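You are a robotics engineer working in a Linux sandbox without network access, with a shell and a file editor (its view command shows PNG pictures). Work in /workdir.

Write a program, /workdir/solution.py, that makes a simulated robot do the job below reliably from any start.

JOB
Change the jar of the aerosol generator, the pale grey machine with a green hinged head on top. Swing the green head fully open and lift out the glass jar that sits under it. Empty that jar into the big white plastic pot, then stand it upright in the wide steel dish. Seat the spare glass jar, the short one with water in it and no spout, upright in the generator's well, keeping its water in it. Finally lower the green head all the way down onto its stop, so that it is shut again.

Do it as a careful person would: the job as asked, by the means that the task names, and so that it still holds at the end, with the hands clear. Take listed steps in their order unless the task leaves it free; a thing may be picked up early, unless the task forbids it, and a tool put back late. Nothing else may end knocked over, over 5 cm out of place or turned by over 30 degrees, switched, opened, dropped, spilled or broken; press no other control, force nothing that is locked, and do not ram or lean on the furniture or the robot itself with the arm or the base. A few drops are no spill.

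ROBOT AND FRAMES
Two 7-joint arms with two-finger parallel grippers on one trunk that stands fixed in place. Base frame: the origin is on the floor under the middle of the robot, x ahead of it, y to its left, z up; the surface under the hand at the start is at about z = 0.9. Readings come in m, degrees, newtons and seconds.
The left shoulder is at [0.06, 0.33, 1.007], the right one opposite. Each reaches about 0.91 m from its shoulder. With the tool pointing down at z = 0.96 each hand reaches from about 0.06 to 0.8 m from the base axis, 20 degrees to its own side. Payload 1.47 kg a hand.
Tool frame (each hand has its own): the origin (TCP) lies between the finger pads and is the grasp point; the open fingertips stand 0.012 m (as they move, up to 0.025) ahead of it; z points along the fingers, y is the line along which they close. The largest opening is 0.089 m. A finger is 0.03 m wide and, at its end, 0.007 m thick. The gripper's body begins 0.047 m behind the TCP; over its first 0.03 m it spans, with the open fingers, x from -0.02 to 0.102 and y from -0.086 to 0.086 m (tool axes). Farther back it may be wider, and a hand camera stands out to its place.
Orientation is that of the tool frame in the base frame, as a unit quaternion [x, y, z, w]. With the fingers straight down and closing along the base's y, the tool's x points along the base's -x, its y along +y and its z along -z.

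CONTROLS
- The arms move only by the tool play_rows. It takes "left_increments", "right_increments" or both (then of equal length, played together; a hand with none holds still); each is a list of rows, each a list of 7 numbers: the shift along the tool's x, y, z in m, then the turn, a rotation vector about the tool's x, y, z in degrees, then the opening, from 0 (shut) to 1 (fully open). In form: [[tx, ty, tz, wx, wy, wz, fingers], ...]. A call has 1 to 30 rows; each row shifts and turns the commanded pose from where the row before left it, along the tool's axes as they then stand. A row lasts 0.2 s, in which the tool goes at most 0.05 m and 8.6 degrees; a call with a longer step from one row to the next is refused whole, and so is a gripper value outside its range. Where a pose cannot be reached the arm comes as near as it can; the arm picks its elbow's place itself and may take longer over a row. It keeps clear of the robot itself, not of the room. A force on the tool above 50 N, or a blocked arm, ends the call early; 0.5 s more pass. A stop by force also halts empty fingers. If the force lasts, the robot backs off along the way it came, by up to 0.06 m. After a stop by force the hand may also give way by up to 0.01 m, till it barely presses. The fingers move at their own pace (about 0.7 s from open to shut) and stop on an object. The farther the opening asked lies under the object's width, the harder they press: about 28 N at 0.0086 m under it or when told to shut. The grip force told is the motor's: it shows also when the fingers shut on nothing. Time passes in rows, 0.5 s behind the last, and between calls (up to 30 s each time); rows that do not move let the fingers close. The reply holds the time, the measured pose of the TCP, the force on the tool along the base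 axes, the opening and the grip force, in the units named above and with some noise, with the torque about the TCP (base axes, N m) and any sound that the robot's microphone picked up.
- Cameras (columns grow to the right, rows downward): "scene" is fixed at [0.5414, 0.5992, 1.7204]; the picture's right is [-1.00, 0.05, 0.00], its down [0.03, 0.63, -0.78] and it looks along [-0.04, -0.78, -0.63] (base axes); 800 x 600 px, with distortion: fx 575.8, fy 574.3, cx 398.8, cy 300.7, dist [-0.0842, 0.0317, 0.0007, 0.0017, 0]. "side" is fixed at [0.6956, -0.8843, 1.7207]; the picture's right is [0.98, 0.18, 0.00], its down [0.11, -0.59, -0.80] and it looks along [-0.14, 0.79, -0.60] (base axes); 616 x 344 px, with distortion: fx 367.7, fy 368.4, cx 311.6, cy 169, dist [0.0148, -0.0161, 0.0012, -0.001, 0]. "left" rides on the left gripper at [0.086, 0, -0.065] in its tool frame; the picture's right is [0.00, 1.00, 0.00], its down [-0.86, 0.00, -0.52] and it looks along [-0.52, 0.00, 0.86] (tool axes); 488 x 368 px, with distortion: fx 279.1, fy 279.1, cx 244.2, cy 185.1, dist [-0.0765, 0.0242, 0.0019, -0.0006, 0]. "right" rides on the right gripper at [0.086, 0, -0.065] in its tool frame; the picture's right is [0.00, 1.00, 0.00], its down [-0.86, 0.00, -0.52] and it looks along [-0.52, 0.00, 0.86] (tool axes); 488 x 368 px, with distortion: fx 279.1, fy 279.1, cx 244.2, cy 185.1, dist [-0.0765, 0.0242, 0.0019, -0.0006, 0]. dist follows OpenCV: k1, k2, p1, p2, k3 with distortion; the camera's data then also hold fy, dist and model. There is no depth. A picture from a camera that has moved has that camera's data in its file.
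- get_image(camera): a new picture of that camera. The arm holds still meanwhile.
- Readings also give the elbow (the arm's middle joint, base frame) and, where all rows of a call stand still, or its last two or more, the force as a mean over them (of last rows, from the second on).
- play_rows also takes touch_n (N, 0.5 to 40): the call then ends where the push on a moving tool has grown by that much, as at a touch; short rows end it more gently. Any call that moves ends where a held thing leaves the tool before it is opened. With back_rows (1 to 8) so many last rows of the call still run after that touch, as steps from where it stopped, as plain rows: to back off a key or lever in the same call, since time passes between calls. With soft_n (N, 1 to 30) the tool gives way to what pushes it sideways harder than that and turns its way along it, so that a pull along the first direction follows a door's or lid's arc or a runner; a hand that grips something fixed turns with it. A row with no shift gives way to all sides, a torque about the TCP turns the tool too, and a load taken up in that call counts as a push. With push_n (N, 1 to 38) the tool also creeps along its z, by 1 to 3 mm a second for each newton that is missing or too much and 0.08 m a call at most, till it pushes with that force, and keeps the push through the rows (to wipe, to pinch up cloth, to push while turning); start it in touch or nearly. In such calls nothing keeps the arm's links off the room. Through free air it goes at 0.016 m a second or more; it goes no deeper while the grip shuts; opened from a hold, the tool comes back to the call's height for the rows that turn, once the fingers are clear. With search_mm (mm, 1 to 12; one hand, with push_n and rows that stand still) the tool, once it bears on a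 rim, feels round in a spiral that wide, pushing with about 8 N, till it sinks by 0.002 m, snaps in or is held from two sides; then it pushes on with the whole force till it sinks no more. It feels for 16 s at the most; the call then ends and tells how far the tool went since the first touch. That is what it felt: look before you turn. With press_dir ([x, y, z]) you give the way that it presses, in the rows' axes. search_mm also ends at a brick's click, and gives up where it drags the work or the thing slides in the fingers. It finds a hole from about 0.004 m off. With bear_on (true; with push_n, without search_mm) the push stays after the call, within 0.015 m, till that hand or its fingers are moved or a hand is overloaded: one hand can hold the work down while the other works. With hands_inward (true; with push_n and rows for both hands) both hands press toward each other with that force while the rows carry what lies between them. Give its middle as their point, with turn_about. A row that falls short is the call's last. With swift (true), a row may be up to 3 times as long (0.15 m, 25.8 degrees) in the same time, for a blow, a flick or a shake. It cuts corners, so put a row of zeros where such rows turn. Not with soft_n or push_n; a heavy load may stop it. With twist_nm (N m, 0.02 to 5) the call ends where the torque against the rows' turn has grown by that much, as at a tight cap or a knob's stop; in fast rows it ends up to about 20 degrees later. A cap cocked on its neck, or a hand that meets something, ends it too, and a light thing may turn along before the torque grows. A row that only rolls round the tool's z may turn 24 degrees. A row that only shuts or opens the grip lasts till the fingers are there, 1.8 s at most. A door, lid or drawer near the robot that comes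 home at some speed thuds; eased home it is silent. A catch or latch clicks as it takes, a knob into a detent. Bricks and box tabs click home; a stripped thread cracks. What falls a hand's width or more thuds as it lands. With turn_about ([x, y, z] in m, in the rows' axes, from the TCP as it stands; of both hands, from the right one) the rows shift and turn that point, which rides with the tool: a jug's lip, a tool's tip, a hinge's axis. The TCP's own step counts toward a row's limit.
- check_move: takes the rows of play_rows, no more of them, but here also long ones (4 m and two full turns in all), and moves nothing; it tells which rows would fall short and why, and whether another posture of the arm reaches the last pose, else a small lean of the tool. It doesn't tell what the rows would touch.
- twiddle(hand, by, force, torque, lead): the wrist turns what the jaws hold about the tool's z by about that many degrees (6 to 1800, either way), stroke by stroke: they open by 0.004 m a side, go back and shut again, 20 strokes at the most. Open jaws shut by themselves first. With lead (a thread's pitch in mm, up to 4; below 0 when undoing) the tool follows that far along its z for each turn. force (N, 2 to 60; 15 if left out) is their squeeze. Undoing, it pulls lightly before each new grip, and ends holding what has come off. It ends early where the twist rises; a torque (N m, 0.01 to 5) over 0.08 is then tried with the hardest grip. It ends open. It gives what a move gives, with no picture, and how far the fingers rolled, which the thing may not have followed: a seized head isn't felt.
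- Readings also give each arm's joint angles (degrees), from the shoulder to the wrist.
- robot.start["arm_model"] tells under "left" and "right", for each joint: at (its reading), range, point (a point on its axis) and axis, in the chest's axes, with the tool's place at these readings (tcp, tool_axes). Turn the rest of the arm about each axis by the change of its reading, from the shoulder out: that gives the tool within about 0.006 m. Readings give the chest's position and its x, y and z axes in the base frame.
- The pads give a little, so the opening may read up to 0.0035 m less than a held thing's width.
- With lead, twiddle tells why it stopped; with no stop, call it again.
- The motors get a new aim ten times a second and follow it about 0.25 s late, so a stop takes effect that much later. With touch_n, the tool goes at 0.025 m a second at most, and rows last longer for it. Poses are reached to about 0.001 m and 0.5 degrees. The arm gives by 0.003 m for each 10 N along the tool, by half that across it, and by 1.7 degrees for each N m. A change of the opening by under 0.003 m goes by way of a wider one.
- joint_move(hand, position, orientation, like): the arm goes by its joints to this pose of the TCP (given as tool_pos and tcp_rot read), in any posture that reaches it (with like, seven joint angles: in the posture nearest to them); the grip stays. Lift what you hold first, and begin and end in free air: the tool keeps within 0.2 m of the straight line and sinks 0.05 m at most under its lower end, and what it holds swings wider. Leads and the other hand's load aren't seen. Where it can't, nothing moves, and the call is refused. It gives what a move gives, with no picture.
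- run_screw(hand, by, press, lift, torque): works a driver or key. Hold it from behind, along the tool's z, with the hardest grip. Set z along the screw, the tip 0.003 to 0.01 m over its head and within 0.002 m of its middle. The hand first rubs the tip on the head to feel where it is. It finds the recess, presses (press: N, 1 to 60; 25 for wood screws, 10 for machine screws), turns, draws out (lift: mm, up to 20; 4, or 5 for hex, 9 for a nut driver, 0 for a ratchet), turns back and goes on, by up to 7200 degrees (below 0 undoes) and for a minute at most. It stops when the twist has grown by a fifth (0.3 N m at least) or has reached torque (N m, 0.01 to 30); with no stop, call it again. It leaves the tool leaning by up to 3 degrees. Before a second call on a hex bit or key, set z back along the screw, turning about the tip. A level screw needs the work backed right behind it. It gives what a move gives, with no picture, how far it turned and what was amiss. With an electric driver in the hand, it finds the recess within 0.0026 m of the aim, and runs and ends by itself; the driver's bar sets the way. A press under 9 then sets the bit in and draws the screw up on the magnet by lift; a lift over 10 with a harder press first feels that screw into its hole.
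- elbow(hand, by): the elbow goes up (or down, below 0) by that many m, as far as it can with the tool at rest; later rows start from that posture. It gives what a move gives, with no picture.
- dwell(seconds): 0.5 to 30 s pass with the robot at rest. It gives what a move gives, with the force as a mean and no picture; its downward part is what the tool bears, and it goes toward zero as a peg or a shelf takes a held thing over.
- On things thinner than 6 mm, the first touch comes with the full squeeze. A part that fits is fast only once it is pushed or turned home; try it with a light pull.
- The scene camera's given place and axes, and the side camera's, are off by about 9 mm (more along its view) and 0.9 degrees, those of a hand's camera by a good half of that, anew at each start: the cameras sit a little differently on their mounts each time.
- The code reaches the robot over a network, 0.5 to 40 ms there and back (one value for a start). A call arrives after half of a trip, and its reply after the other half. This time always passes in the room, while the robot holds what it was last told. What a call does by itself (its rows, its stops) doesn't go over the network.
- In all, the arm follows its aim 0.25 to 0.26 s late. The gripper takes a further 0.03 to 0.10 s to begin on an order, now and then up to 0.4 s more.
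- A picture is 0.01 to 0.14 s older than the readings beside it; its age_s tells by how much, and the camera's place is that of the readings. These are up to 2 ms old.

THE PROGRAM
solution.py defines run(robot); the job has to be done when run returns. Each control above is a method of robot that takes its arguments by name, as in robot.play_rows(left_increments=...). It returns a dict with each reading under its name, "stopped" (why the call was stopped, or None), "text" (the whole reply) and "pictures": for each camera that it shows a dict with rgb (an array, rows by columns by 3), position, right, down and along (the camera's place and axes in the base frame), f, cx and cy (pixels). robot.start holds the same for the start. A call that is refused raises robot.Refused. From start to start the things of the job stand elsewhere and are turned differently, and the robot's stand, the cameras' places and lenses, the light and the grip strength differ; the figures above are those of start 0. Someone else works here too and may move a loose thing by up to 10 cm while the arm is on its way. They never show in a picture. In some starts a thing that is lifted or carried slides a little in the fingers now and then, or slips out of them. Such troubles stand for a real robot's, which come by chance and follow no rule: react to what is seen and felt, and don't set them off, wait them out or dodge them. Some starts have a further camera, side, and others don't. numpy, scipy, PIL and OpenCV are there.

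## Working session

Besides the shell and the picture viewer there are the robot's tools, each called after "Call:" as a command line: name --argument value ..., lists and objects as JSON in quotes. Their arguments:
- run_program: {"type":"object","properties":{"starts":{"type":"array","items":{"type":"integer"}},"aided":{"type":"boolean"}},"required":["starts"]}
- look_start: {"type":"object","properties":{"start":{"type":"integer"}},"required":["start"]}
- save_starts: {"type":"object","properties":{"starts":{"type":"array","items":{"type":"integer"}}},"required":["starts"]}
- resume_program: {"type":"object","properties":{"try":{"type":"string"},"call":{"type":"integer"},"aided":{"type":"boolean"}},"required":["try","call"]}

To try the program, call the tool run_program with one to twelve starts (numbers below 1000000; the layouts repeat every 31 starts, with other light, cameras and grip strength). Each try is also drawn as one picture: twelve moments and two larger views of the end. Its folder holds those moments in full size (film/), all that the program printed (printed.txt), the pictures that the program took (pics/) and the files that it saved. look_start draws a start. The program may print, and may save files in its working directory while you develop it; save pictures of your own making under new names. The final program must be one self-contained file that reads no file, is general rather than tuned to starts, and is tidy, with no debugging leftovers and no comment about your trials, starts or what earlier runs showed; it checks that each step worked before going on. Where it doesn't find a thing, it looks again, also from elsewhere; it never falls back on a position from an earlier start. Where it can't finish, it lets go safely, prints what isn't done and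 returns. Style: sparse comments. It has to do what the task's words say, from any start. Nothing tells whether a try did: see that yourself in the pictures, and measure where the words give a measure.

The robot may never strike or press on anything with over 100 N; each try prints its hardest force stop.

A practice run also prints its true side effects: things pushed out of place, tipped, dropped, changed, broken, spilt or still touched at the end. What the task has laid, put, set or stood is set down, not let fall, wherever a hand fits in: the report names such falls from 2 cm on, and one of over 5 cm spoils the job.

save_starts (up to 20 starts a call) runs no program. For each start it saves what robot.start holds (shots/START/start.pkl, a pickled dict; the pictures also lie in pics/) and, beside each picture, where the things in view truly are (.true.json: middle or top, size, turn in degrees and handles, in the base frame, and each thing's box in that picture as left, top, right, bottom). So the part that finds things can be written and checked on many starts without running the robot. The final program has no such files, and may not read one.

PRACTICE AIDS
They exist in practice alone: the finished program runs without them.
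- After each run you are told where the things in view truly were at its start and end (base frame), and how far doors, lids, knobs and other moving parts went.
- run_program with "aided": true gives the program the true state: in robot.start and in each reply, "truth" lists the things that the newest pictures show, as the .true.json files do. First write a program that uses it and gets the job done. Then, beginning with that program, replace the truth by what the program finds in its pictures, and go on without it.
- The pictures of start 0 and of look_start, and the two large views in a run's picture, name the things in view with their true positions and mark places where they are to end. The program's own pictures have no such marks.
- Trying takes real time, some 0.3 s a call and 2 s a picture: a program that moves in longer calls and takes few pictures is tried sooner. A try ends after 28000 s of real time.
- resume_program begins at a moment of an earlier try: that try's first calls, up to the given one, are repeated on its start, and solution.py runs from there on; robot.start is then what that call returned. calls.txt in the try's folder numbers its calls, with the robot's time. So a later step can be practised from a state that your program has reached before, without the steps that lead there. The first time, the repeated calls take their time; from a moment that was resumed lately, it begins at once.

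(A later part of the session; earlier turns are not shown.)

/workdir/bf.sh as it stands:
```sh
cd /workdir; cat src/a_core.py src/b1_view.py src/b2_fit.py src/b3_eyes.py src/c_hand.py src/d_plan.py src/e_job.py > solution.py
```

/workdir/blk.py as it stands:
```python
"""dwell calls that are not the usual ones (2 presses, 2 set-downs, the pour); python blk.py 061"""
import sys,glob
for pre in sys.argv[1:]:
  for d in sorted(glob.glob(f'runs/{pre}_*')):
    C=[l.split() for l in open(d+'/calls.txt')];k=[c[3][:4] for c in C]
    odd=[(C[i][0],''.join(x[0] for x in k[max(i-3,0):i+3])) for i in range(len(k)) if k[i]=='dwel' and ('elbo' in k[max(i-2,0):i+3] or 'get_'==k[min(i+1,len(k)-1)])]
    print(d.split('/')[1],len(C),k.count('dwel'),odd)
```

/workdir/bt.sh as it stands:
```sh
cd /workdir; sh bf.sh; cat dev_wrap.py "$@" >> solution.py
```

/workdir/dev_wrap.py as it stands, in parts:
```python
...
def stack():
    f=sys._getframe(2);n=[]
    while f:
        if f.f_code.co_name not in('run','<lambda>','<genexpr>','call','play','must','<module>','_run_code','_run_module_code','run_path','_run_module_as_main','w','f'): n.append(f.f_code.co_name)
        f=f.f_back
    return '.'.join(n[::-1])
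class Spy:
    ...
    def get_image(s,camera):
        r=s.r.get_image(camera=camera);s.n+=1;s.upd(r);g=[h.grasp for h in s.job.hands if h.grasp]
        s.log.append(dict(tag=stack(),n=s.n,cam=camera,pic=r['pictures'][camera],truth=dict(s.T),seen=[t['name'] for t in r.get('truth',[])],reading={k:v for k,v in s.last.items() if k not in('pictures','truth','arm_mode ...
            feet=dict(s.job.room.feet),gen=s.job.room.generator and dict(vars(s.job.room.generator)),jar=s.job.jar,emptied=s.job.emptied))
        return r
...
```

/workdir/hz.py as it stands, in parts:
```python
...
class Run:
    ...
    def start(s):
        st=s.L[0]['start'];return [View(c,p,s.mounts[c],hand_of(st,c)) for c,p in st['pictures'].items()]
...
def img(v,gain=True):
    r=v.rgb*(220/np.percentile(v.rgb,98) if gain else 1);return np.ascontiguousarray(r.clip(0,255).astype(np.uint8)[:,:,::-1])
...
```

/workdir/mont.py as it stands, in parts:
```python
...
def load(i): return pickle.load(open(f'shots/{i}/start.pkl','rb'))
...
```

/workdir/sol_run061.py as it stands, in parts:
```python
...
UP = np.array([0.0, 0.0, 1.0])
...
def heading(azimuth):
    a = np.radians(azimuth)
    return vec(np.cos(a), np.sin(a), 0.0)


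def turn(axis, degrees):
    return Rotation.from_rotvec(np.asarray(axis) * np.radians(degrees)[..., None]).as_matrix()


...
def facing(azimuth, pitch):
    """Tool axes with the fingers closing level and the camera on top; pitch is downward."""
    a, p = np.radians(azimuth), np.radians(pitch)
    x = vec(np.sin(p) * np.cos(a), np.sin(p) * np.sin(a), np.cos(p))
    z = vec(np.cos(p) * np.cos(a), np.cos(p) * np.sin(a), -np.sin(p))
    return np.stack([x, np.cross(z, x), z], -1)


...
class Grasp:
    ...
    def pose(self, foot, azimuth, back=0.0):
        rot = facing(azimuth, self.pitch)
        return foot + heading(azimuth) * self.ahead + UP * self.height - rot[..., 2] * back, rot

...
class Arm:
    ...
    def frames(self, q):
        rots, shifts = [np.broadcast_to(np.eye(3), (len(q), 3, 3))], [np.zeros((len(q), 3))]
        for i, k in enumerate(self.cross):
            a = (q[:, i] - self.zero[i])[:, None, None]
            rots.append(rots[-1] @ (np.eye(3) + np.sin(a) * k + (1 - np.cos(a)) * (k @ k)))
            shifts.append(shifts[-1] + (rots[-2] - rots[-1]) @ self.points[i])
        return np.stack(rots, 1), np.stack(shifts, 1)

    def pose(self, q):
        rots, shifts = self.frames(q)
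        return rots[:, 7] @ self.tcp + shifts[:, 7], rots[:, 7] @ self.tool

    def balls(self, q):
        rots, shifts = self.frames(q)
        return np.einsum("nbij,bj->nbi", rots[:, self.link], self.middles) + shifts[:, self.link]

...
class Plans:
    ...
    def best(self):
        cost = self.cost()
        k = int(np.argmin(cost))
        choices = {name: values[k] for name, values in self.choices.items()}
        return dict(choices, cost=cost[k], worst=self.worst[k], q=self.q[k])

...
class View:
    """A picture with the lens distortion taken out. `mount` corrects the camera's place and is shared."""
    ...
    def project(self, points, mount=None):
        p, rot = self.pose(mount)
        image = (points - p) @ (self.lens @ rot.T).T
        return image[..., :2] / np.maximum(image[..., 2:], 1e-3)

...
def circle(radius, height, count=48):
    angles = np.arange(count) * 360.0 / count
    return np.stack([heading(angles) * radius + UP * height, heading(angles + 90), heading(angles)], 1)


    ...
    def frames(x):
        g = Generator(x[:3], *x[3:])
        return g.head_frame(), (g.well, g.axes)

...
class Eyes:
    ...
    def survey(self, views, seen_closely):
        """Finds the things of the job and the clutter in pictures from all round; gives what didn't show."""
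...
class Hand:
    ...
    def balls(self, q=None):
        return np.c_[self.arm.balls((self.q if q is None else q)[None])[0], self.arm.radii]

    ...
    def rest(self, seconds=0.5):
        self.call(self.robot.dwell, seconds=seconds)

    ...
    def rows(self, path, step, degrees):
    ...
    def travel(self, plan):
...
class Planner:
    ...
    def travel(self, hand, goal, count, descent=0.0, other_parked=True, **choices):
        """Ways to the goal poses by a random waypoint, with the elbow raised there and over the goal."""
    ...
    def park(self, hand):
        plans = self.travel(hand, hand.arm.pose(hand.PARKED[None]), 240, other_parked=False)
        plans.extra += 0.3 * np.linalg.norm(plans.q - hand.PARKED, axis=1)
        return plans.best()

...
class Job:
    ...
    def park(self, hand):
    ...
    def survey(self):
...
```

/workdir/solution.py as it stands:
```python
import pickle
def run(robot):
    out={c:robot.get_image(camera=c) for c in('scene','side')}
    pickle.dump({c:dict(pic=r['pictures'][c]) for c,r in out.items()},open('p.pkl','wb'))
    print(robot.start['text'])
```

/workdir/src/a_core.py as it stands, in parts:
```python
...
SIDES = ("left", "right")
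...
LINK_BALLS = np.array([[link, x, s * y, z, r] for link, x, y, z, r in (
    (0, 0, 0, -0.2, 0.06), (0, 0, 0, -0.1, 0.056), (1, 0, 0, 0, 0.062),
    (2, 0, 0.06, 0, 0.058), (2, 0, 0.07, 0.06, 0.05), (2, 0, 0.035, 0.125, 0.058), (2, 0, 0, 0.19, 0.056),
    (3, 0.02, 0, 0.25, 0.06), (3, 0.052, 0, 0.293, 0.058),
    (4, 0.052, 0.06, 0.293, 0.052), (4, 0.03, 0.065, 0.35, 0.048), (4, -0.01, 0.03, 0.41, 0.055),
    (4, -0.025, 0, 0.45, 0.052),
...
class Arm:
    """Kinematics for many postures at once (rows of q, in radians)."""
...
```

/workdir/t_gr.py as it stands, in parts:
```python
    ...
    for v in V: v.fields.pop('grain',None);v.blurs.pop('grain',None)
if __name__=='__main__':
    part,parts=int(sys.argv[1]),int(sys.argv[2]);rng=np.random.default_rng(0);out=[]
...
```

Call:
resume_program --try "062_start1060" --call 134 --aided true

```text
start 1060: the program ran to its end; ended at 254 s after 2 calls; force stops 0; side effects: none; picture: runs/067_start1060/film.png
truly, at the start (base frame, m): generator head middle [0.724, -0.24, 1.091], turned to -0.0 degrees (shut 0.0, open 100.0); generator jar middle [0.705, -0.24, 1.039], turned -90.0 degrees; waste water pot middle [0.313, -0.592, 0.965], turned 169.0 degrees; steel parts dish middle [0.292, -0.285, 0.921], turned -72.0 degrees; spare jar middle [0.304, 0.023, 0.939], turned 88.0 degrees; well of the generator top [0.705, -0.24, 1.0], turned -90.0 degrees; weighing dish middle [0.48, 0.265, 0.912], turned -90.0 degrees; stirring spoon middle [0.54, 0.41, 0.907], turned -83.0 degrees; salt pot middle [0.52, 0.16, 0.93], turned -90.0 degrees; lab oven heat dial middle [0.509, 0.575, 0.972], turned to 0.0 degrees (shut 0.0, open 270.0); lab balance tare button middle [0.661, 0.28, 0.961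], slid to -0.0 (shut 0.0, open 0.002); beaker middle [0.5, 0.05, 0.947], turned -90.0 degrees; cleaner spray trigger middle [0.713, 0.13, 1.125], turned to -0.0 degrees (shut 0.0, open 20.0); lab oven door middle [0.527, 0.731, 1.255], turned to 0.0 degrees (shut 0.0, open 110.0)
truly, at the end (base frame, m): generator head middle [0.807, -0.24, 1.159], turned to 100.0 degrees (shut 0.0, open 100.0); generator jar middle [0.293, -0.285, 0.953], turned -153.0 degrees; waste water pot middle [0.314, -0.592, 0.965], turned 170.0 degrees; steel parts dish middle [0.292, -0.285, 0.921], turned -72.0 degrees; spare jar middle [0.304, 0.023, 0.939], turned 88.0 degrees; well of the generator top [0.705, -0.24, 1.0], turned -90.0 degrees; beaker middle [0.5, 0.05, 0.947], turned -90.0 degrees; ink pad middle [0.515, -0.21, 0.908], turned -90.0 degrees; salt pot middle [0.52, 0.16, 0.93], turned -90.0 degrees; flask of salt water middle [0.64, 0.04, 0.972], turned -90.0 degrees; weighing dish middle [0.48, 0.265, 0.912], turned -90.0 degrees; lab oven door middle [0.527, 0.731, 1.255], turned to 0.0 degrees (shut 0.0, open 110.0); generator switch middle [0.614, -0.304, 0.951], turned to -12.0 degrees (shut -12.0, open 12.0); test record card middle [0.48, -0.38, 0.901], turned -90.0 degrees; cleaner spray trigger middle [0.713, 0.13, 1.125], turned to -0.0 degrees (shut 0.0, open 20.0); rubber stamp middle [0.58, -0.39, 0.939], turned -90.0 degrees
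truly, parts that move: generator head turns from 0 (shut) to 100 (open) degrees: -0 at the start, -0 to 100 on the way, 100 at the end; lab oven heat dial turns from 0 (shut) to 270 (open) degrees: 0 at the start, 0 to 0 on the way, 0 at the end; lab balance tare button slides from 0 (shut) to 2 (open) mm: -0 at the start, -0 to -0 on the way, -0 at the end; cleaner spray trigger turns from 0 (shut) to 20 (open) degrees: -0 at the start, -0 to -0 on the way, -0 at the end; lab oven door turns from 0 (shut) to 110 (open) degrees: 0 at the start, 0 to 0 on the way, 0 at the end; generator switch turns from -12 (shut) to 12 (open) degrees: -12 at the start, -12 to -12 on the way, -12 at the end; top drawer slides from 0 (shut) to 475 (open) mm: 0 at the start, 0 to 0 on the way, 0 at the end
time_s: 253.7
left_tool_pos: [0.1544, 0.5955, 1.2956]
left_tcp_rot: [0.818, 0.573, 0.035, -0.026]
left_ft_force: [1.3, 1.8, 0.1]
left_wrist_torque: [-0.02, -0.01, -0.02]
left_opening: 0.0888
left_grip_force: 0.0
left_joint angles: [-35.9, -26.6, -18.0, 83.7, -10.8, 116.6, 12.3]
left_elbow: [-0.0181, 0.2901, 1.2904]
right_tool_pos: [0.3407, -0.0533, 1.0992]
right_tcp_rot: [0.473, 0.742, 0.251, -0.404]
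right_ft_force: [0.4, 0.5, 0.0]
right_wrist_torque: [-0.02, 0.03, 0.0]
right_opening: 0.0887
right_grip_force: 0.1
right_joint angles: [-74.1, 67.0, 117.6, 132.5, -6.4, 59.7, -62.5]
right_elbow: [0.1767, -0.5698, 1.1442]
right joints allow a turn about the tool's z of: [280.0, -150.0]
the right forearm leant on something, up to 48 N
chest position: [0.0002, -0.0001, 1.007]
chest axes: [[1.0, 0.0, 0.0], [0.0, 1.0, 0.0], [0.0, 0.0, 1.0]]
hardest press of base, trunk or arm so far: 46 N
stops so far: 1
stopped in row 13 (right hand): the arm was blocked (forearm on something outside); the commanded pose is now the measured one
```

```bash
cd /workdir && sh bf.sh; cat > t_1060b.py <<'E'
from hz import *
R=Run('062_start1060');P=pickle.load(open('runs/067_start1060/p.pkl','rb'));arm=Arm(R.L[0]['start'],'right')
q=np.radians([[-74.1,67.0,117.6,132.5,-6.4,59.7,-62.5]]);B=arm.balls(q)[0];ims=[]
for c,k in(('scene',4),('side',5)):
    v=View(c,P[c]['pic'],R.mounts[c],None);im=cv2.resize(img(v),None,fx=k,fy=k,interpolation=cv2.INTER_CUBIC);raw=im.copy()
    for b,r,l in zip(B,arm.radii,arm.link):
        if l in(3,4,5):
            p=(v.project(b[None])[0]+.5)*k;cv2.circle(im,tuple(int(x) for x in p),int(r*v.lens[0,0]/np.linalg.norm(b-v.pose()[0])*k),{3:(255,0,0),4:(0,0,255),5:(0,160,0)}[l],1)
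    x,y=((v.project(np.array([[.23,-.53,1.08]]))[0]+.5)*k).astype(int)
    ims.append(np.hstack([a[max(y-330,0):max(y-330,0)+600,max(x-350,0):max(x-350,0)+700] for a in(raw,im)]))
cv2.imwrite('view/t.png',np.vstack(ims))
E
python t_1060b.py
```

```text
(no output)
```

View /workdir/view/t.png

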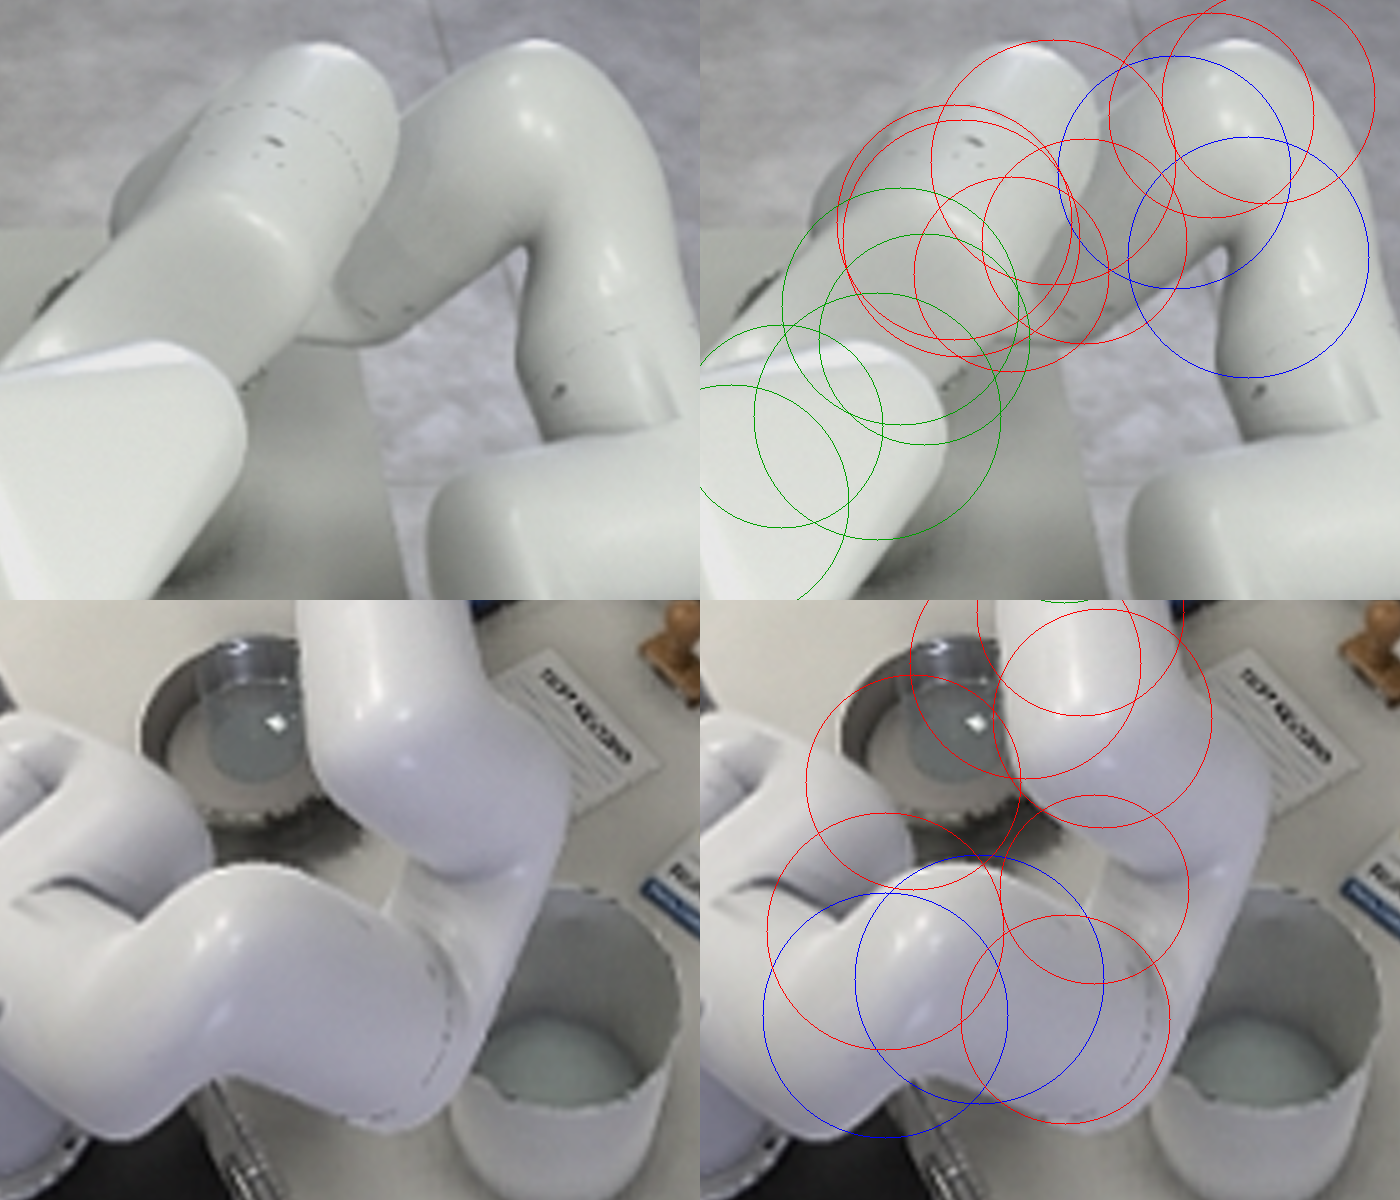

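```bash
cd /workdir
cat > dev_shape.py <<'E'

def run(robot):
    s=Spy(robot);job=Job(s);job.survey();rng=job.rng;out=[]
    for hand in job.hands:
        sign=np.sign(hand.arm.shoulder[1]);n=0
        while n<40:
            az=rng.uniform(-100,100);r=rng.uniform(.4,.72)
            place=hand.arm.shoulder*[1,1,0]+heading(az)*r+UP*rng.uniform(1.15,1.4)
            if place[0]>.6 or abs(place[1])>.8: continue
            rot=facing(az+rng.uniform(-80,80),rng.uniform(-10,90))@turn(UP,rng.uniform(-60,60))
            plan=job.planner.travel(hand,(place,rot),120,other_parked=False).best()
            if plan['cost']>1.2 or plan['worst'][0]>.05: continue
            if not hand.travel(plan): continue
            hand.rest();n+=1
            for c in('scene','side'):
                p=robot.get_image(camera=c);out.append(dict(cam=c,pic=p['pictures'][c],moving=hand.side,q={h.side:h.q for h in job.hands},pose=hand.pose))
        job.park(hand)
    pickle.dump(dict(out=out,start=robot.start,mounts=job.eyes.mounts),open('shape.pkl','wb'))
E
sh bt.sh dev_shape.py
```

```text
(no output)
```

Call:
run_program --starts '[0]' --aided true

```text
start 0: the program ran to its end; ended at 889 s after 626 calls; force stops 0; side effects: none; picture: runs/068_start0/film.png
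truly, at the start (base frame, m): generator head middle [0.774, -0.09, 1.091], turned to -0.0 degrees (shut 0.0, open 100.0); generator jar middle [0.755, -0.09, 1.039], turned -90.0 degrees; waste water pot middle [0.399, -0.399, 0.965], turned -18.0 degrees; steel parts dish middle [0.34, -0.035, 0.921], turned 130.0 degrees; spare jar middle [0.45, 0.122, 0.939], turned -6.0 degrees; well of the generator top [0.755, -0.09, 1.0], turned -90.0 degrees
truly, at the end (base frame, m): generator head middle [0.774, -0.09, 1.091], turned to -0.0 degrees (shut 0.0, open 100.0); generator jar middle [0.755, -0.09, 1.039], turned -90.0 degrees; waste water pot middle [0.399, -0.399, 0.965], turned -18.0 degrees; steel parts dish middle [0.34, -0.035, 0.921], turned 130.0 degrees; spare jar middle [0.45, 0.122, 0.939], turned -6.0 degrees; well of the generator top [0.755, -0.09, 1.0], turned -90.0 degrees
truly, parts that move: generator head turns from 0 (shut) to 100 (open) degrees: -0 at the start, -0 to -0 on the way, -0 at the end; lab oven door turns from 0 (shut) to 110 (open) degrees: 0 at the start, 0 to 0 on the way, 0 at the end; lab oven heat dial turns from 0 (shut) to 270 (open) degrees: 0 at the start, 0 to 0 on the way, 0 at the end; cleaner spray trigger turns from 0 (shut) to 20 (open) degrees: -0 at the start, -0 to -0 on the way, -0 at the end; generator switch turns from -12 (shut) to 12 (open) degrees: -12 at the start, -12 to -12 on the way, -12 at the end; fan speed dial turns from -120 (shut) to 120 (open) degrees: -120 at the start, -120 to -120 on the way, -120 at the end; fan switch turns from -12 (shut) to 12 (open) degrees: -12 at the start, -12 to -12 on the way, -12 at the end; lab balance side door slides from 0 (shut) to 108 (open) mm: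 0 at the start, 0 to 0 on the way, 0 at the end
```

```bash
cd /workdir && sh bf.sh; cat > t_sh.py <<'E'
from hz import *
D=pickle.load(open('runs/068_start0/shape.pkl','rb'));out=D['out'];M=D['mounts'];arms={s:Arm(D['start'],s) for s in SIDES}
masks={};ims=[]
for c in('scene','side'):
    E=[e for e in out if e['cam']==c];V=[View(c,e['pic'],M[c],None) for e in E]
    I=np.array([cv2.GaussianBlur(e['pic']['rgb'],(0,0),.8) for e in E])
    # background: median over the pictures in which the (swollen) ball model doesn't cover the pixel
    cover=np.zeros(I.shape[:3],np.uint8)
    for k,(e,v) in enumerate(zip(E,V)):
        for s,a in arms.items():
            B=a.balls(e['q'][s][None])[0];eye=v.pose()[0];P=v.project(B);d=(B-eye)@v.pose()[1][:,2] if v.pose()[1].shape==(3,3) else None
            for p,r,dd in zip(P,a.radii,np.linalg.norm(B-eye,axis=1)):
                if abs(p).max()<3000: cv2.circle(cover[k],tuple(int(x) for x in p),int(1.25*(r+.03)*v.lens[0,0]/dd),1,-1)
    bg=np.zeros(I.shape[1:],np.float32)
    for y in range(0,I.shape[1],50):
        F=I[:,y:y+50].astype(np.float32);F[cover[:,y:y+50]>0]=np.nan;bg[y:y+50]=np.nanmedian(F,0)
    known=(cover==0).sum(0)>=4
    for k,e in enumerate(E):
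        im=I[k].astype(np.float32);free=(cover[k]==0)&known;gain=np.median(bg[free]/np.maximum(im[free],1),0)
        d=np.abs(im*gain-bg).max(2);fg=(d>9)|~known
        fg=cv2.morphologyEx(fg.astype(np.uint8),cv2.MORPH_CLOSE,np.ones((3,3),np.uint8));e['fg']=fg;e['view']=V[k]
        if k in(5,25,50,70): ims.append(cv2.resize(np.hstack([img(V[k]),np.repeat(fg[...,None]*255,3,2)]),(800,300 if c=='scene' else 224)))
    del I,cover
pickle.dump([dict(cam=e['cam'],fg=e['fg'],q=e['q'],moving=e['moving'],pose=e['pose'],pic={k:v for k,v in e['pic'].items() if k!='rgb'}) for e in out],open('view/fg.pkl','wb'))
cv2.imwrite('view/t.png',np.vstack([np.hstack(ims[k:k+2]) for k in range(0,8,2)]))
E
python t_sh.py 2>&1 | grep -v -i warn; sed -n 1,70p src/b1_view.py
```

```text
  F=I[:,y:y+50].astype(np.float32);F[cover[:,y:y+50]>0]=np.nan;bg[y:y+50]=np.nanmedian(F,0)
Traceback (most recent call last):
  File "/workdir/t_sh.py", line 22, in <module>
    if k in(5,25,50,70): ims.append(cv2.resize(np.hstack([img(V[k]),np.repeat(fg[...,None]*255,3,2)]),(800,300 if c=='scene' else 224)))
                                               ~~~~~~~~~^^^^^^^^^^^^^^^^^^^^^^^^^^^^^^^^^^^^^^^^^^^^^
ValueError: all the input array dimensions except for the concatenation axis must match exactly, but along dimension 0, the array at index 0 has size 648 and the array at index 1 has size 600


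# ---------------------------------------------------------------- pictures

GLASS_TINT = 0.02


def slopes(grey):
    return [cv2.Sobel(grey, cv2.CV_32F, k, 1 - k, scale=0.125) for k in (1, 0)]


class View:
    """A picture with the lens distortion taken out. `mount` corrects the camera's place and is shared."""
    BORDER = 24

    def __init__(self, camera, picture, mount, hand=None):
        self.camera, self.mount = camera, mount
        self.given = (np.array(picture["position"], float), Rotation.from_matrix(
            np.c_[picture["right"], picture["down"], picture["along"]]).as_matrix())
        fx, fy = picture["f"], picture.get("fy", picture["f"])
        lens = np.array([[fx, 0, picture["cx"]], [0, fy, picture["cy"]], [0, 0, 1]])
        self.lens = lens + [[0, 0, self.BORDER], [0, 0, self.BORDER], [0, 0, 0]]
        height, width = picture["rgb"].shape[:2]
        u, v = cv2.initUndistortRectifyMap(lens, np.array(picture.get("dist", [0.0] * 5), float), None, self.lens,
                                           (width + 2 * self.BORDER, height + 2 * self.BORDER), cv2.CV_32FC1)
        self.rgb = cv2.remap(picture["rgb"].astype(np.float32), u, v, cv2.INTER_CUBIC, borderMode=cv2.BORDER_REPLICATE)
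        self.rgb = self.rgb.clip(0, 255)
        self.framed = ((u > 2) & (u < width - 3) & (v > 2) & (v < height - 3)).astype(np.uint8)
        self.valid = self.framed.copy()
        if hand:
            self.mask_fingers(*hand)
        self.hand, self.fields, self.blurs = hand, {}, {}

    def pose(self, mount=None):
        mount = self.mount if mount is None else mount
        p, rot = self.given
        return p + rot @ mount[:3], rot @ Rotation.from_rotvec(mount[3:]).as_matrix()

    def project(self, points, mount=None):
        p, rot = self.pose(mount)
        image = (points - p) @ (self.lens @ rot.T).T
        return image[..., :2] / np.maximum(image[..., 2:], 1e-3)

    def rays(self, pixels, mount=None):
        p, rot = self.pose(mount)
        ways = np.c_[pixels, np.ones(len(pixels))] @ (rot @ np.linalg.inv(self.lens)).T
        return p, ways / np.linalg.norm(ways, axis=1, keepdims=True)

    def at_height(self, pixels, z):
        p, ways = self.rays(pixels)
        return p + ways * (z - p[2]) / np.minimum(ways[:, 2:], -1e-3)

    def mask_fingers(self, pose, opening):
        inner, tip = opening / 2 - 0.004, tip_ahead(opening) + 0.006
        for sign in (1, -1):
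            corners = [[x, sign * y, z] for x in (-0.02, 0.02) for y, z in (
                (inner, tip), (inner + 0.016, tip), (inner + 0.036, -0.045), (inner - 0.004, -0.045))]
            outline = cv2.convexHull(self.project(pose[0] + corners @ pose[1].T).astype(np.int32))
            cv2.fillConvexPoly(self.valid, outline, 0)

    def mask_balls(self, balls):
        p, rot = self.pose()
        for ball, pixel, depth in zip(balls, self.project(balls[:, :3]), (balls[:, :3] - p) @ rot[:, 2]):
            if depth > 0.15:
                cv2.circle(self.valid, pixel.astype(int).tolist(), int(self.lens[0, 0] * ball[3] / depth), 0, -1)

    def field(self, name):
        if name not in self.fields:
            self.fields[name] = getattr(self, "_" + name)()
        return self.fields[name]
```

View /workdir/view/t.png

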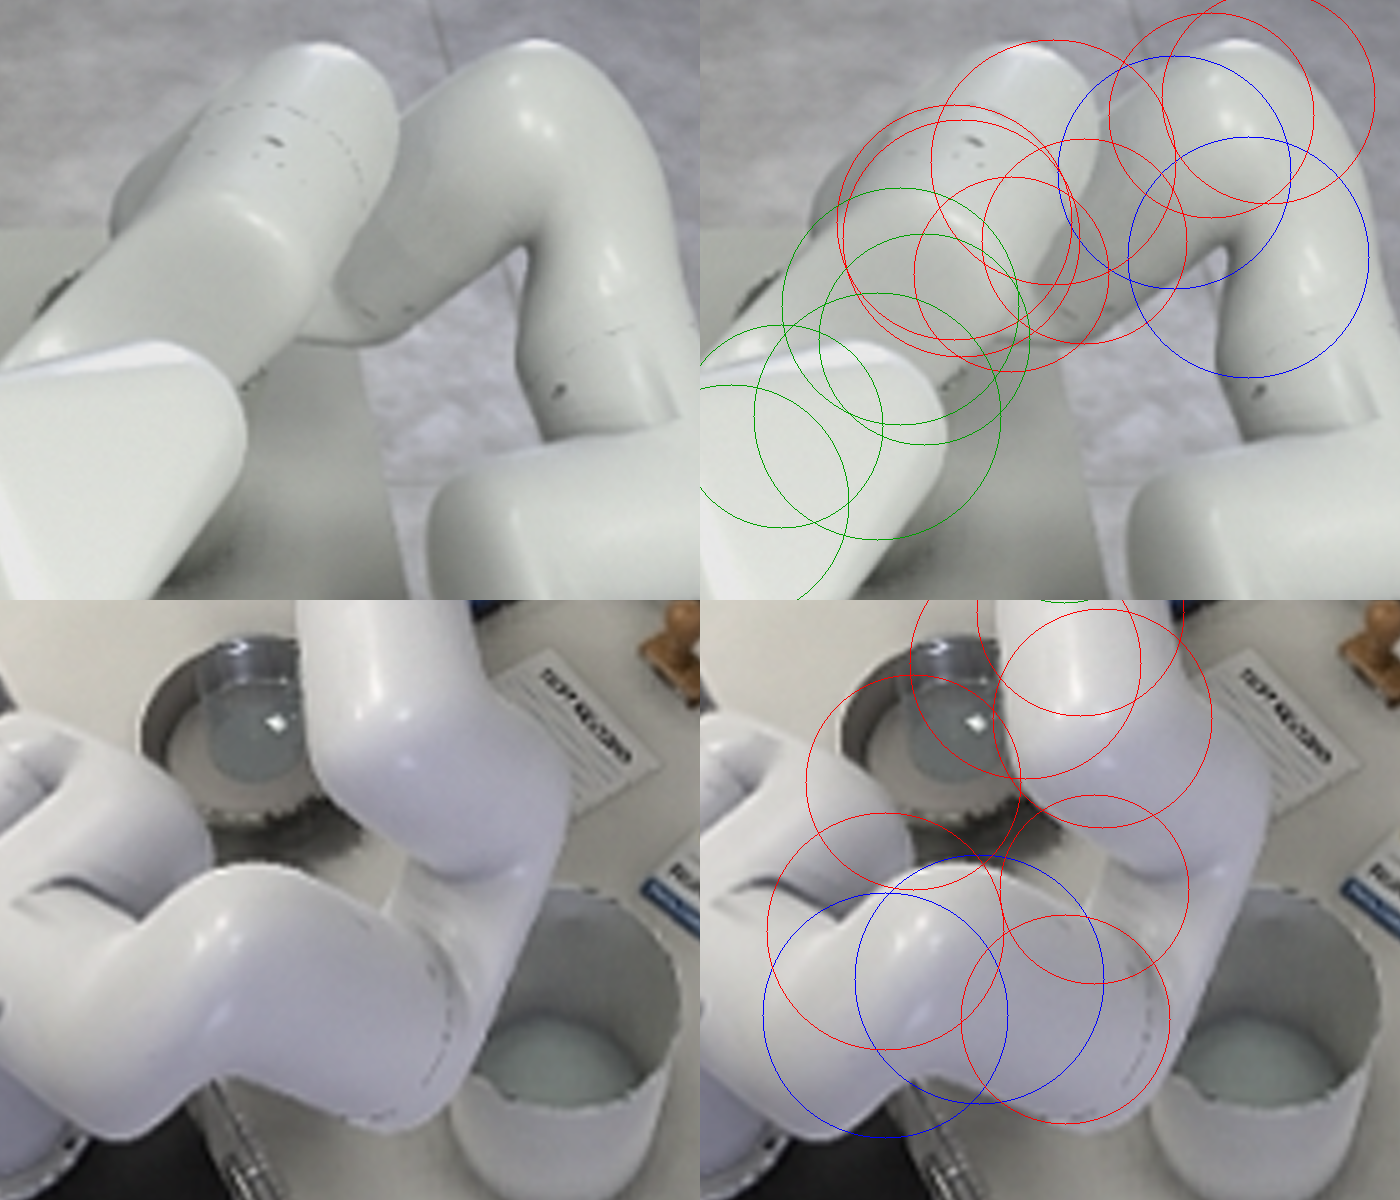

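```bash
cd /workdir && cat > t_sh.py <<'E'
from hz import *
import warnings;warnings.simplefilter('ignore')
D=pickle.load(open('runs/068_start0/shape.pkl','rb'));out=D['out'];M=D['mounts'];arms={s:Arm(D['start'],s) for s in SIDES}
ims=[];res=[]
for c in('scene','side'):
    E=[e for e in out if e['cam']==c];I=[]
    for e in E:
        v=View(c,e['pic'],M[c],None);I.append(cv2.GaussianBlur(v.rgb,(0,0),.7).round().astype(np.uint8))
    I=np.array(I);cover=np.zeros(I.shape[:3],np.uint8);eye,rot=v.pose()
    for k,e in enumerate(E):
        for s,a in arms.items():
            B=a.balls(e['q'][s][None])[0]
            for p,r,dd in zip(v.project(B),a.radii,(B-eye)@rot[:,2]):
                if dd>.1: cv2.circle(cover[k],tuple(int(x) for x in p),int(1.2*(r+.03)*v.lens[0,0]/dd),1,-1)
    bg=np.zeros(I.shape[1:],np.float32)
    for y in range(0,I.shape[1],40):
        F=I[:,y:y+40].astype(np.float32);F[cover[:,y:y+40]>0]=np.nan;bg[y:y+40]=np.nanmedian(F,0)
    known=((cover==0).sum(0)>=3)&(v.framed>0)
    for k,e in enumerate(E):
        im=I[k].astype(np.float32);free=(cover[k]==0)&known;gain=np.median(bg[free]/np.maximum(im[free],1),0)
        fg=(np.nan_to_num(np.abs(im*gain-bg)).max(2)>8)&known
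        fg=cv2.morphologyEx(fg.astype(np.uint8),cv2.MORPH_CLOSE,np.ones((3,3),np.uint8))
        res.append(dict(cam=c,fg=fg,known=known,q=e['q'],moving=e['moving'],pose=e['pose'],eye=eye,rot=rot,lens=v.lens,im=I[k]))
        if k in(5,25,50,70): ims.append(cv2.resize(np.hstack([I[k][...,::-1],np.repeat((fg*255+~known*100).astype(np.uint8)[...,None],3,2)]),(800,300 if c=='scene' else 236)))
    del cover
pickle.dump(res,open('view/fg.pkl','wb'))
cv2.imwrite('view/t.png',np.vstack([np.hstack(ims[k:k+2]) for k in range(0,8,2)]))
E
python t_sh.py
```

```text
(no output)
```

View /workdir/view/t.png

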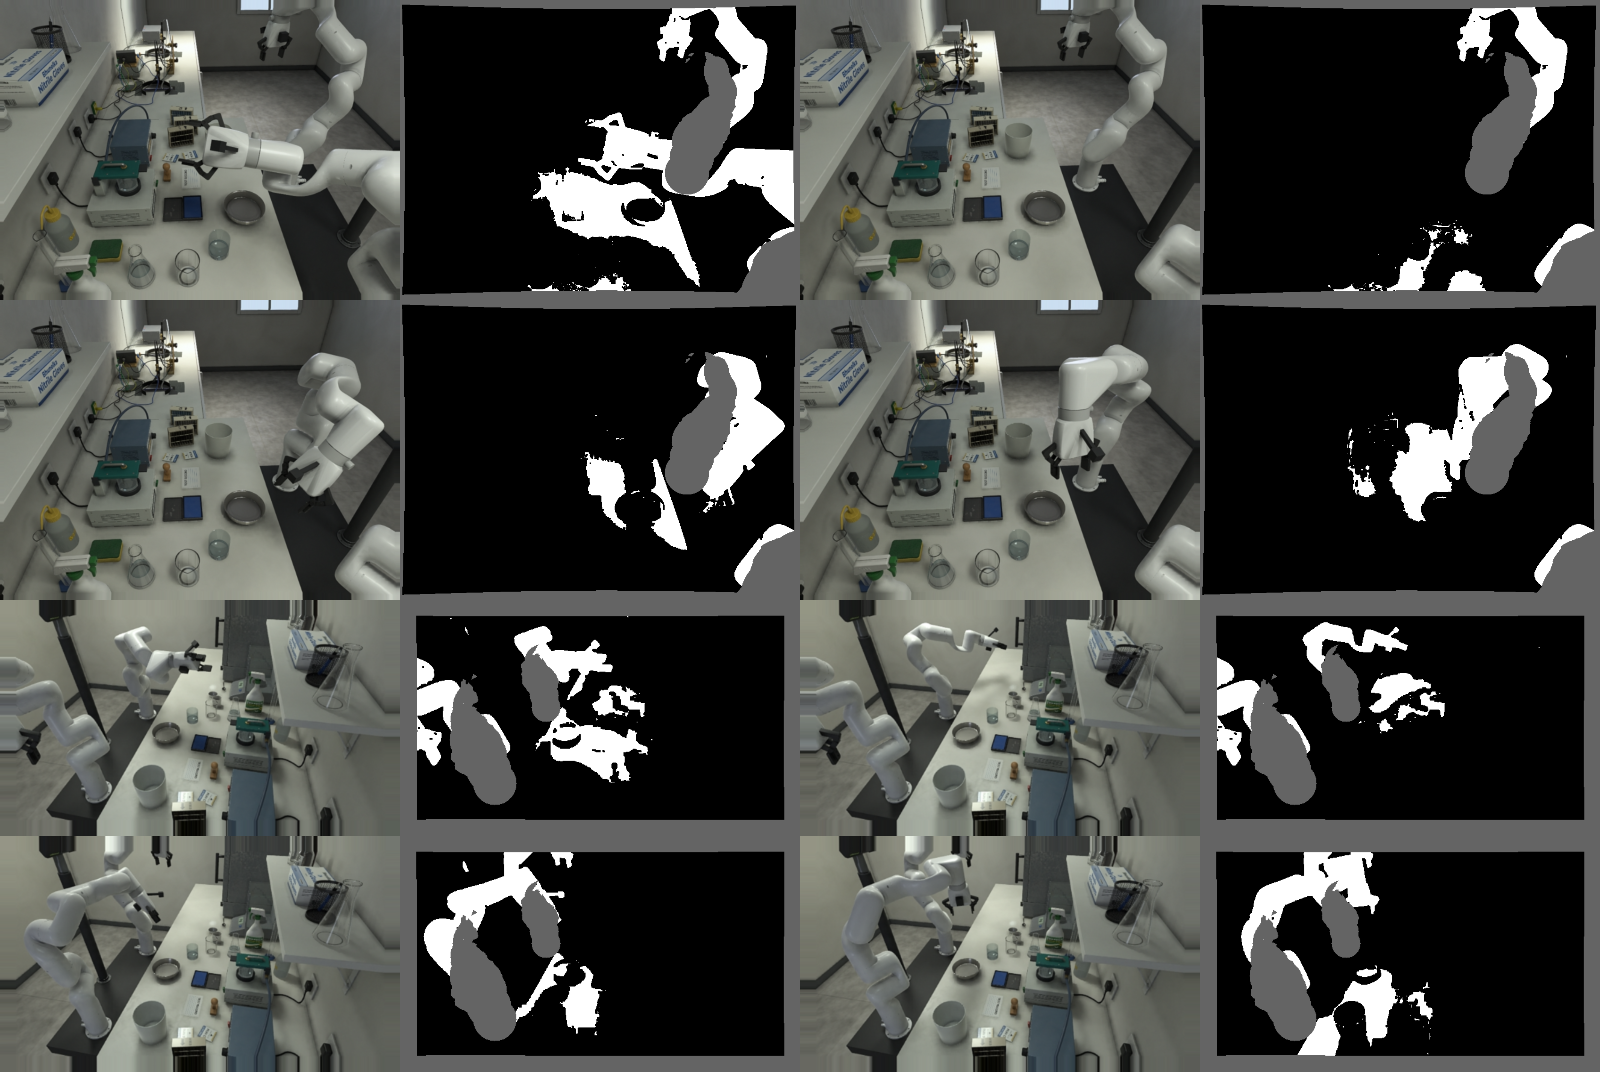

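```bash
cd /workdir && sed -i 's/int(1.2\*(r+.03)\*v.lens/int(1.05*(r+.012)*v.lens/' t_sh.py && python t_sh.py && cat > t_sh2.py <<'E'
from hz import *
st=pickle.load(open('shots/0/start.pkl','rb'));D=pickle.load(open('runs/068_start0/shape.pkl','rb'));st=D['start'];del D
F=pickle.load(open('view/fg.pkl','rb'));H=.004;VOX={}
BOX={2:([-.09,-.15,-.09],[.09,.15,.23]),3:([-.09,-.15,.13],[.14,.15,.38]),4:([-.11,-.15,.21],[.14,.15,.5]),5:([-.11,-.15,.42],[.06,.15,.72]),6:([-.18,-.15,.54],[.06,.15,.74])}
for s in SIDES:
    arm=Arm(st,s);r0,s0=arm.frames(np.zeros((1,7)))
    print(s,'zero: points',[(r0[0,i]@arm.points[i]+s0[0,i]-arm.shoulder).round(3).tolist() for i in range(7)],'axes',[(r0[0,i]@arm.axes[i]).round(1).tolist() for i in range(7)])
    for link,(lo,hi) in BOX.items():
        G=np.stack(np.meshgrid(*[np.arange(a,b,H) for a,b in zip(lo,hi)],indexing='ij'),-1);P=((G.reshape(-1,3)+arm.shoulder-s0[0,link])@r0[0,link]).astype(np.float32)
        n=np.zeros(len(P));o=np.zeros(len(P));seen_parked=set()
        for e in F:
            if e['moving']!=s:
                if e['cam'] in seen_parked: continue
                seen_parked.add(e['cam'])
            r,sh=arm.frames(e['q'][s][None]);K=e['lens']@e['rot'].T;im=P@(K@r[0,link]).T.astype(np.float32)+(K@(sh[0,link]-e['eye'])).astype(np.float32)
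            u=np.round(im[:,:2]/np.maximum(im[:,2:],1e-3)).astype(int);h,w=e['fg'].shape;ok=(u[:,0]>=0)&(u[:,0]<w)&(u[:,1]>=0)&(u[:,1]<h)
            u=u*ok[:,None];ok&=e['known'][u[:,1],u[:,0]];n+=ok;o+=ok&(e['fg'][u[:,1],u[:,0]]==0)
        VOX[s,link]=(G,n.reshape(G.shape[:3]),o.reshape(G.shape[:3]));print(link,'median views',np.median(n))
pickle.dump(VOX,open('view/vox.pkl','wb'))
E
python t_sh2.py; cat > t_sh3.py <<'E'
from hz import *
VOX=pickle.load(open('view/vox.pkl','rb'));rows=[];K=1000
def solid(s,link):
    G,n,o=VOX[s,link];m=(o<=np.maximum(1,.06*n))&(n>=5);m=ndimage.binary_opening(ndimage.binary_closing(m));l,c=ndimage.label(m)
    return G,l==(np.bincount(l.ravel())[1:].argmax()+1)
if __name__=='__main__':
  for s in SIDES:
    for ax in(1,0):
        ims=[]
        for link in(2,3,4,5,6):
            G,m=solid(s,link);im=np.full((330,310,3),255,np.uint8);P=G[m];z0=G[0,0,0,2];a=1-ax;a0=G[0,0,0,a]
            depth=m.sum(ax);big=cv2.resize((255-np.clip(depth*6+50*(depth>0),0,220)).astype(np.uint8).T,None,fx=4,fy=4,interpolation=0);im[:big.shape[0],:big.shape[1]]=big[:330,:310,None]
            B=LINK_BALLS if np.ndim(LINK_BALLS)==2 else LINK_BALLS
            for b in B:
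                if abs(b[0]-link)<=1: cv2.circle(im,(int((b[1+a]-a0)*K+2),int((b[3]-z0)*K+2)),int(b[4]*K),(0,0,255) if b[0]==link else (255,160,0),1)
            im=np.ascontiguousarray(im[::-1]);cv2.putText(im,f'{s} link{link} {"xy"[a]}-z',(3,14),0,.5,(0,120,0),1);ims.append(im)
        rows.append(np.hstack(ims))
  cv2.imwrite('view/t.png',np.vstack(rows))
E
python t_sh3.py
```

```text
left zero: points [[0.0, 0.0, 0.0], [-0.0, 0.0, 0.0], [-0.0, 0.0, 0.293], [0.053, 0.0, 0.293], [-0.025, 0.0, 0.635], [-0.025, 0.0, 0.635], [-0.101, -0.0, 0.732]] axes [[0.0, 0.0, -1.0], [0.0, 1.0, 0.0], [0.0, -0.0, -1.0], [0.0, 1.0, -0.0], [0.0, -0.0, -1.0], [0.0, 1.0, 0.0], [0.0, 0.0, -1.0]]
2 median views 36.0
3 median views 46.0
4 median views 48.0
5 median views 52.0
6 median views 54.0
right zero: points [[0.0, 0.0, 0.0], [-0.0, 0.0, 0.0], [-0.0, -0.0, 0.293], [0.052, 0.0, 0.293], [-0.025, -0.0, 0.636], [-0.025, -0.0, 0.636], [-0.101, 0.0, 0.733]] axes [[0.0, 0.0, 1.0], [0.0, 1.0, 0.0], [0.0, 0.0, 1.0], [0.0, 1.0, 0.0], [0.0, 0.0, 1.0], [0.0, 1.0, -0.0], [0.0, 0.0, 1.0]]
2 median views 50.0
3 median views 72.0
4 median views 73.0
5 median views 68.0
6 median views 65.0
```

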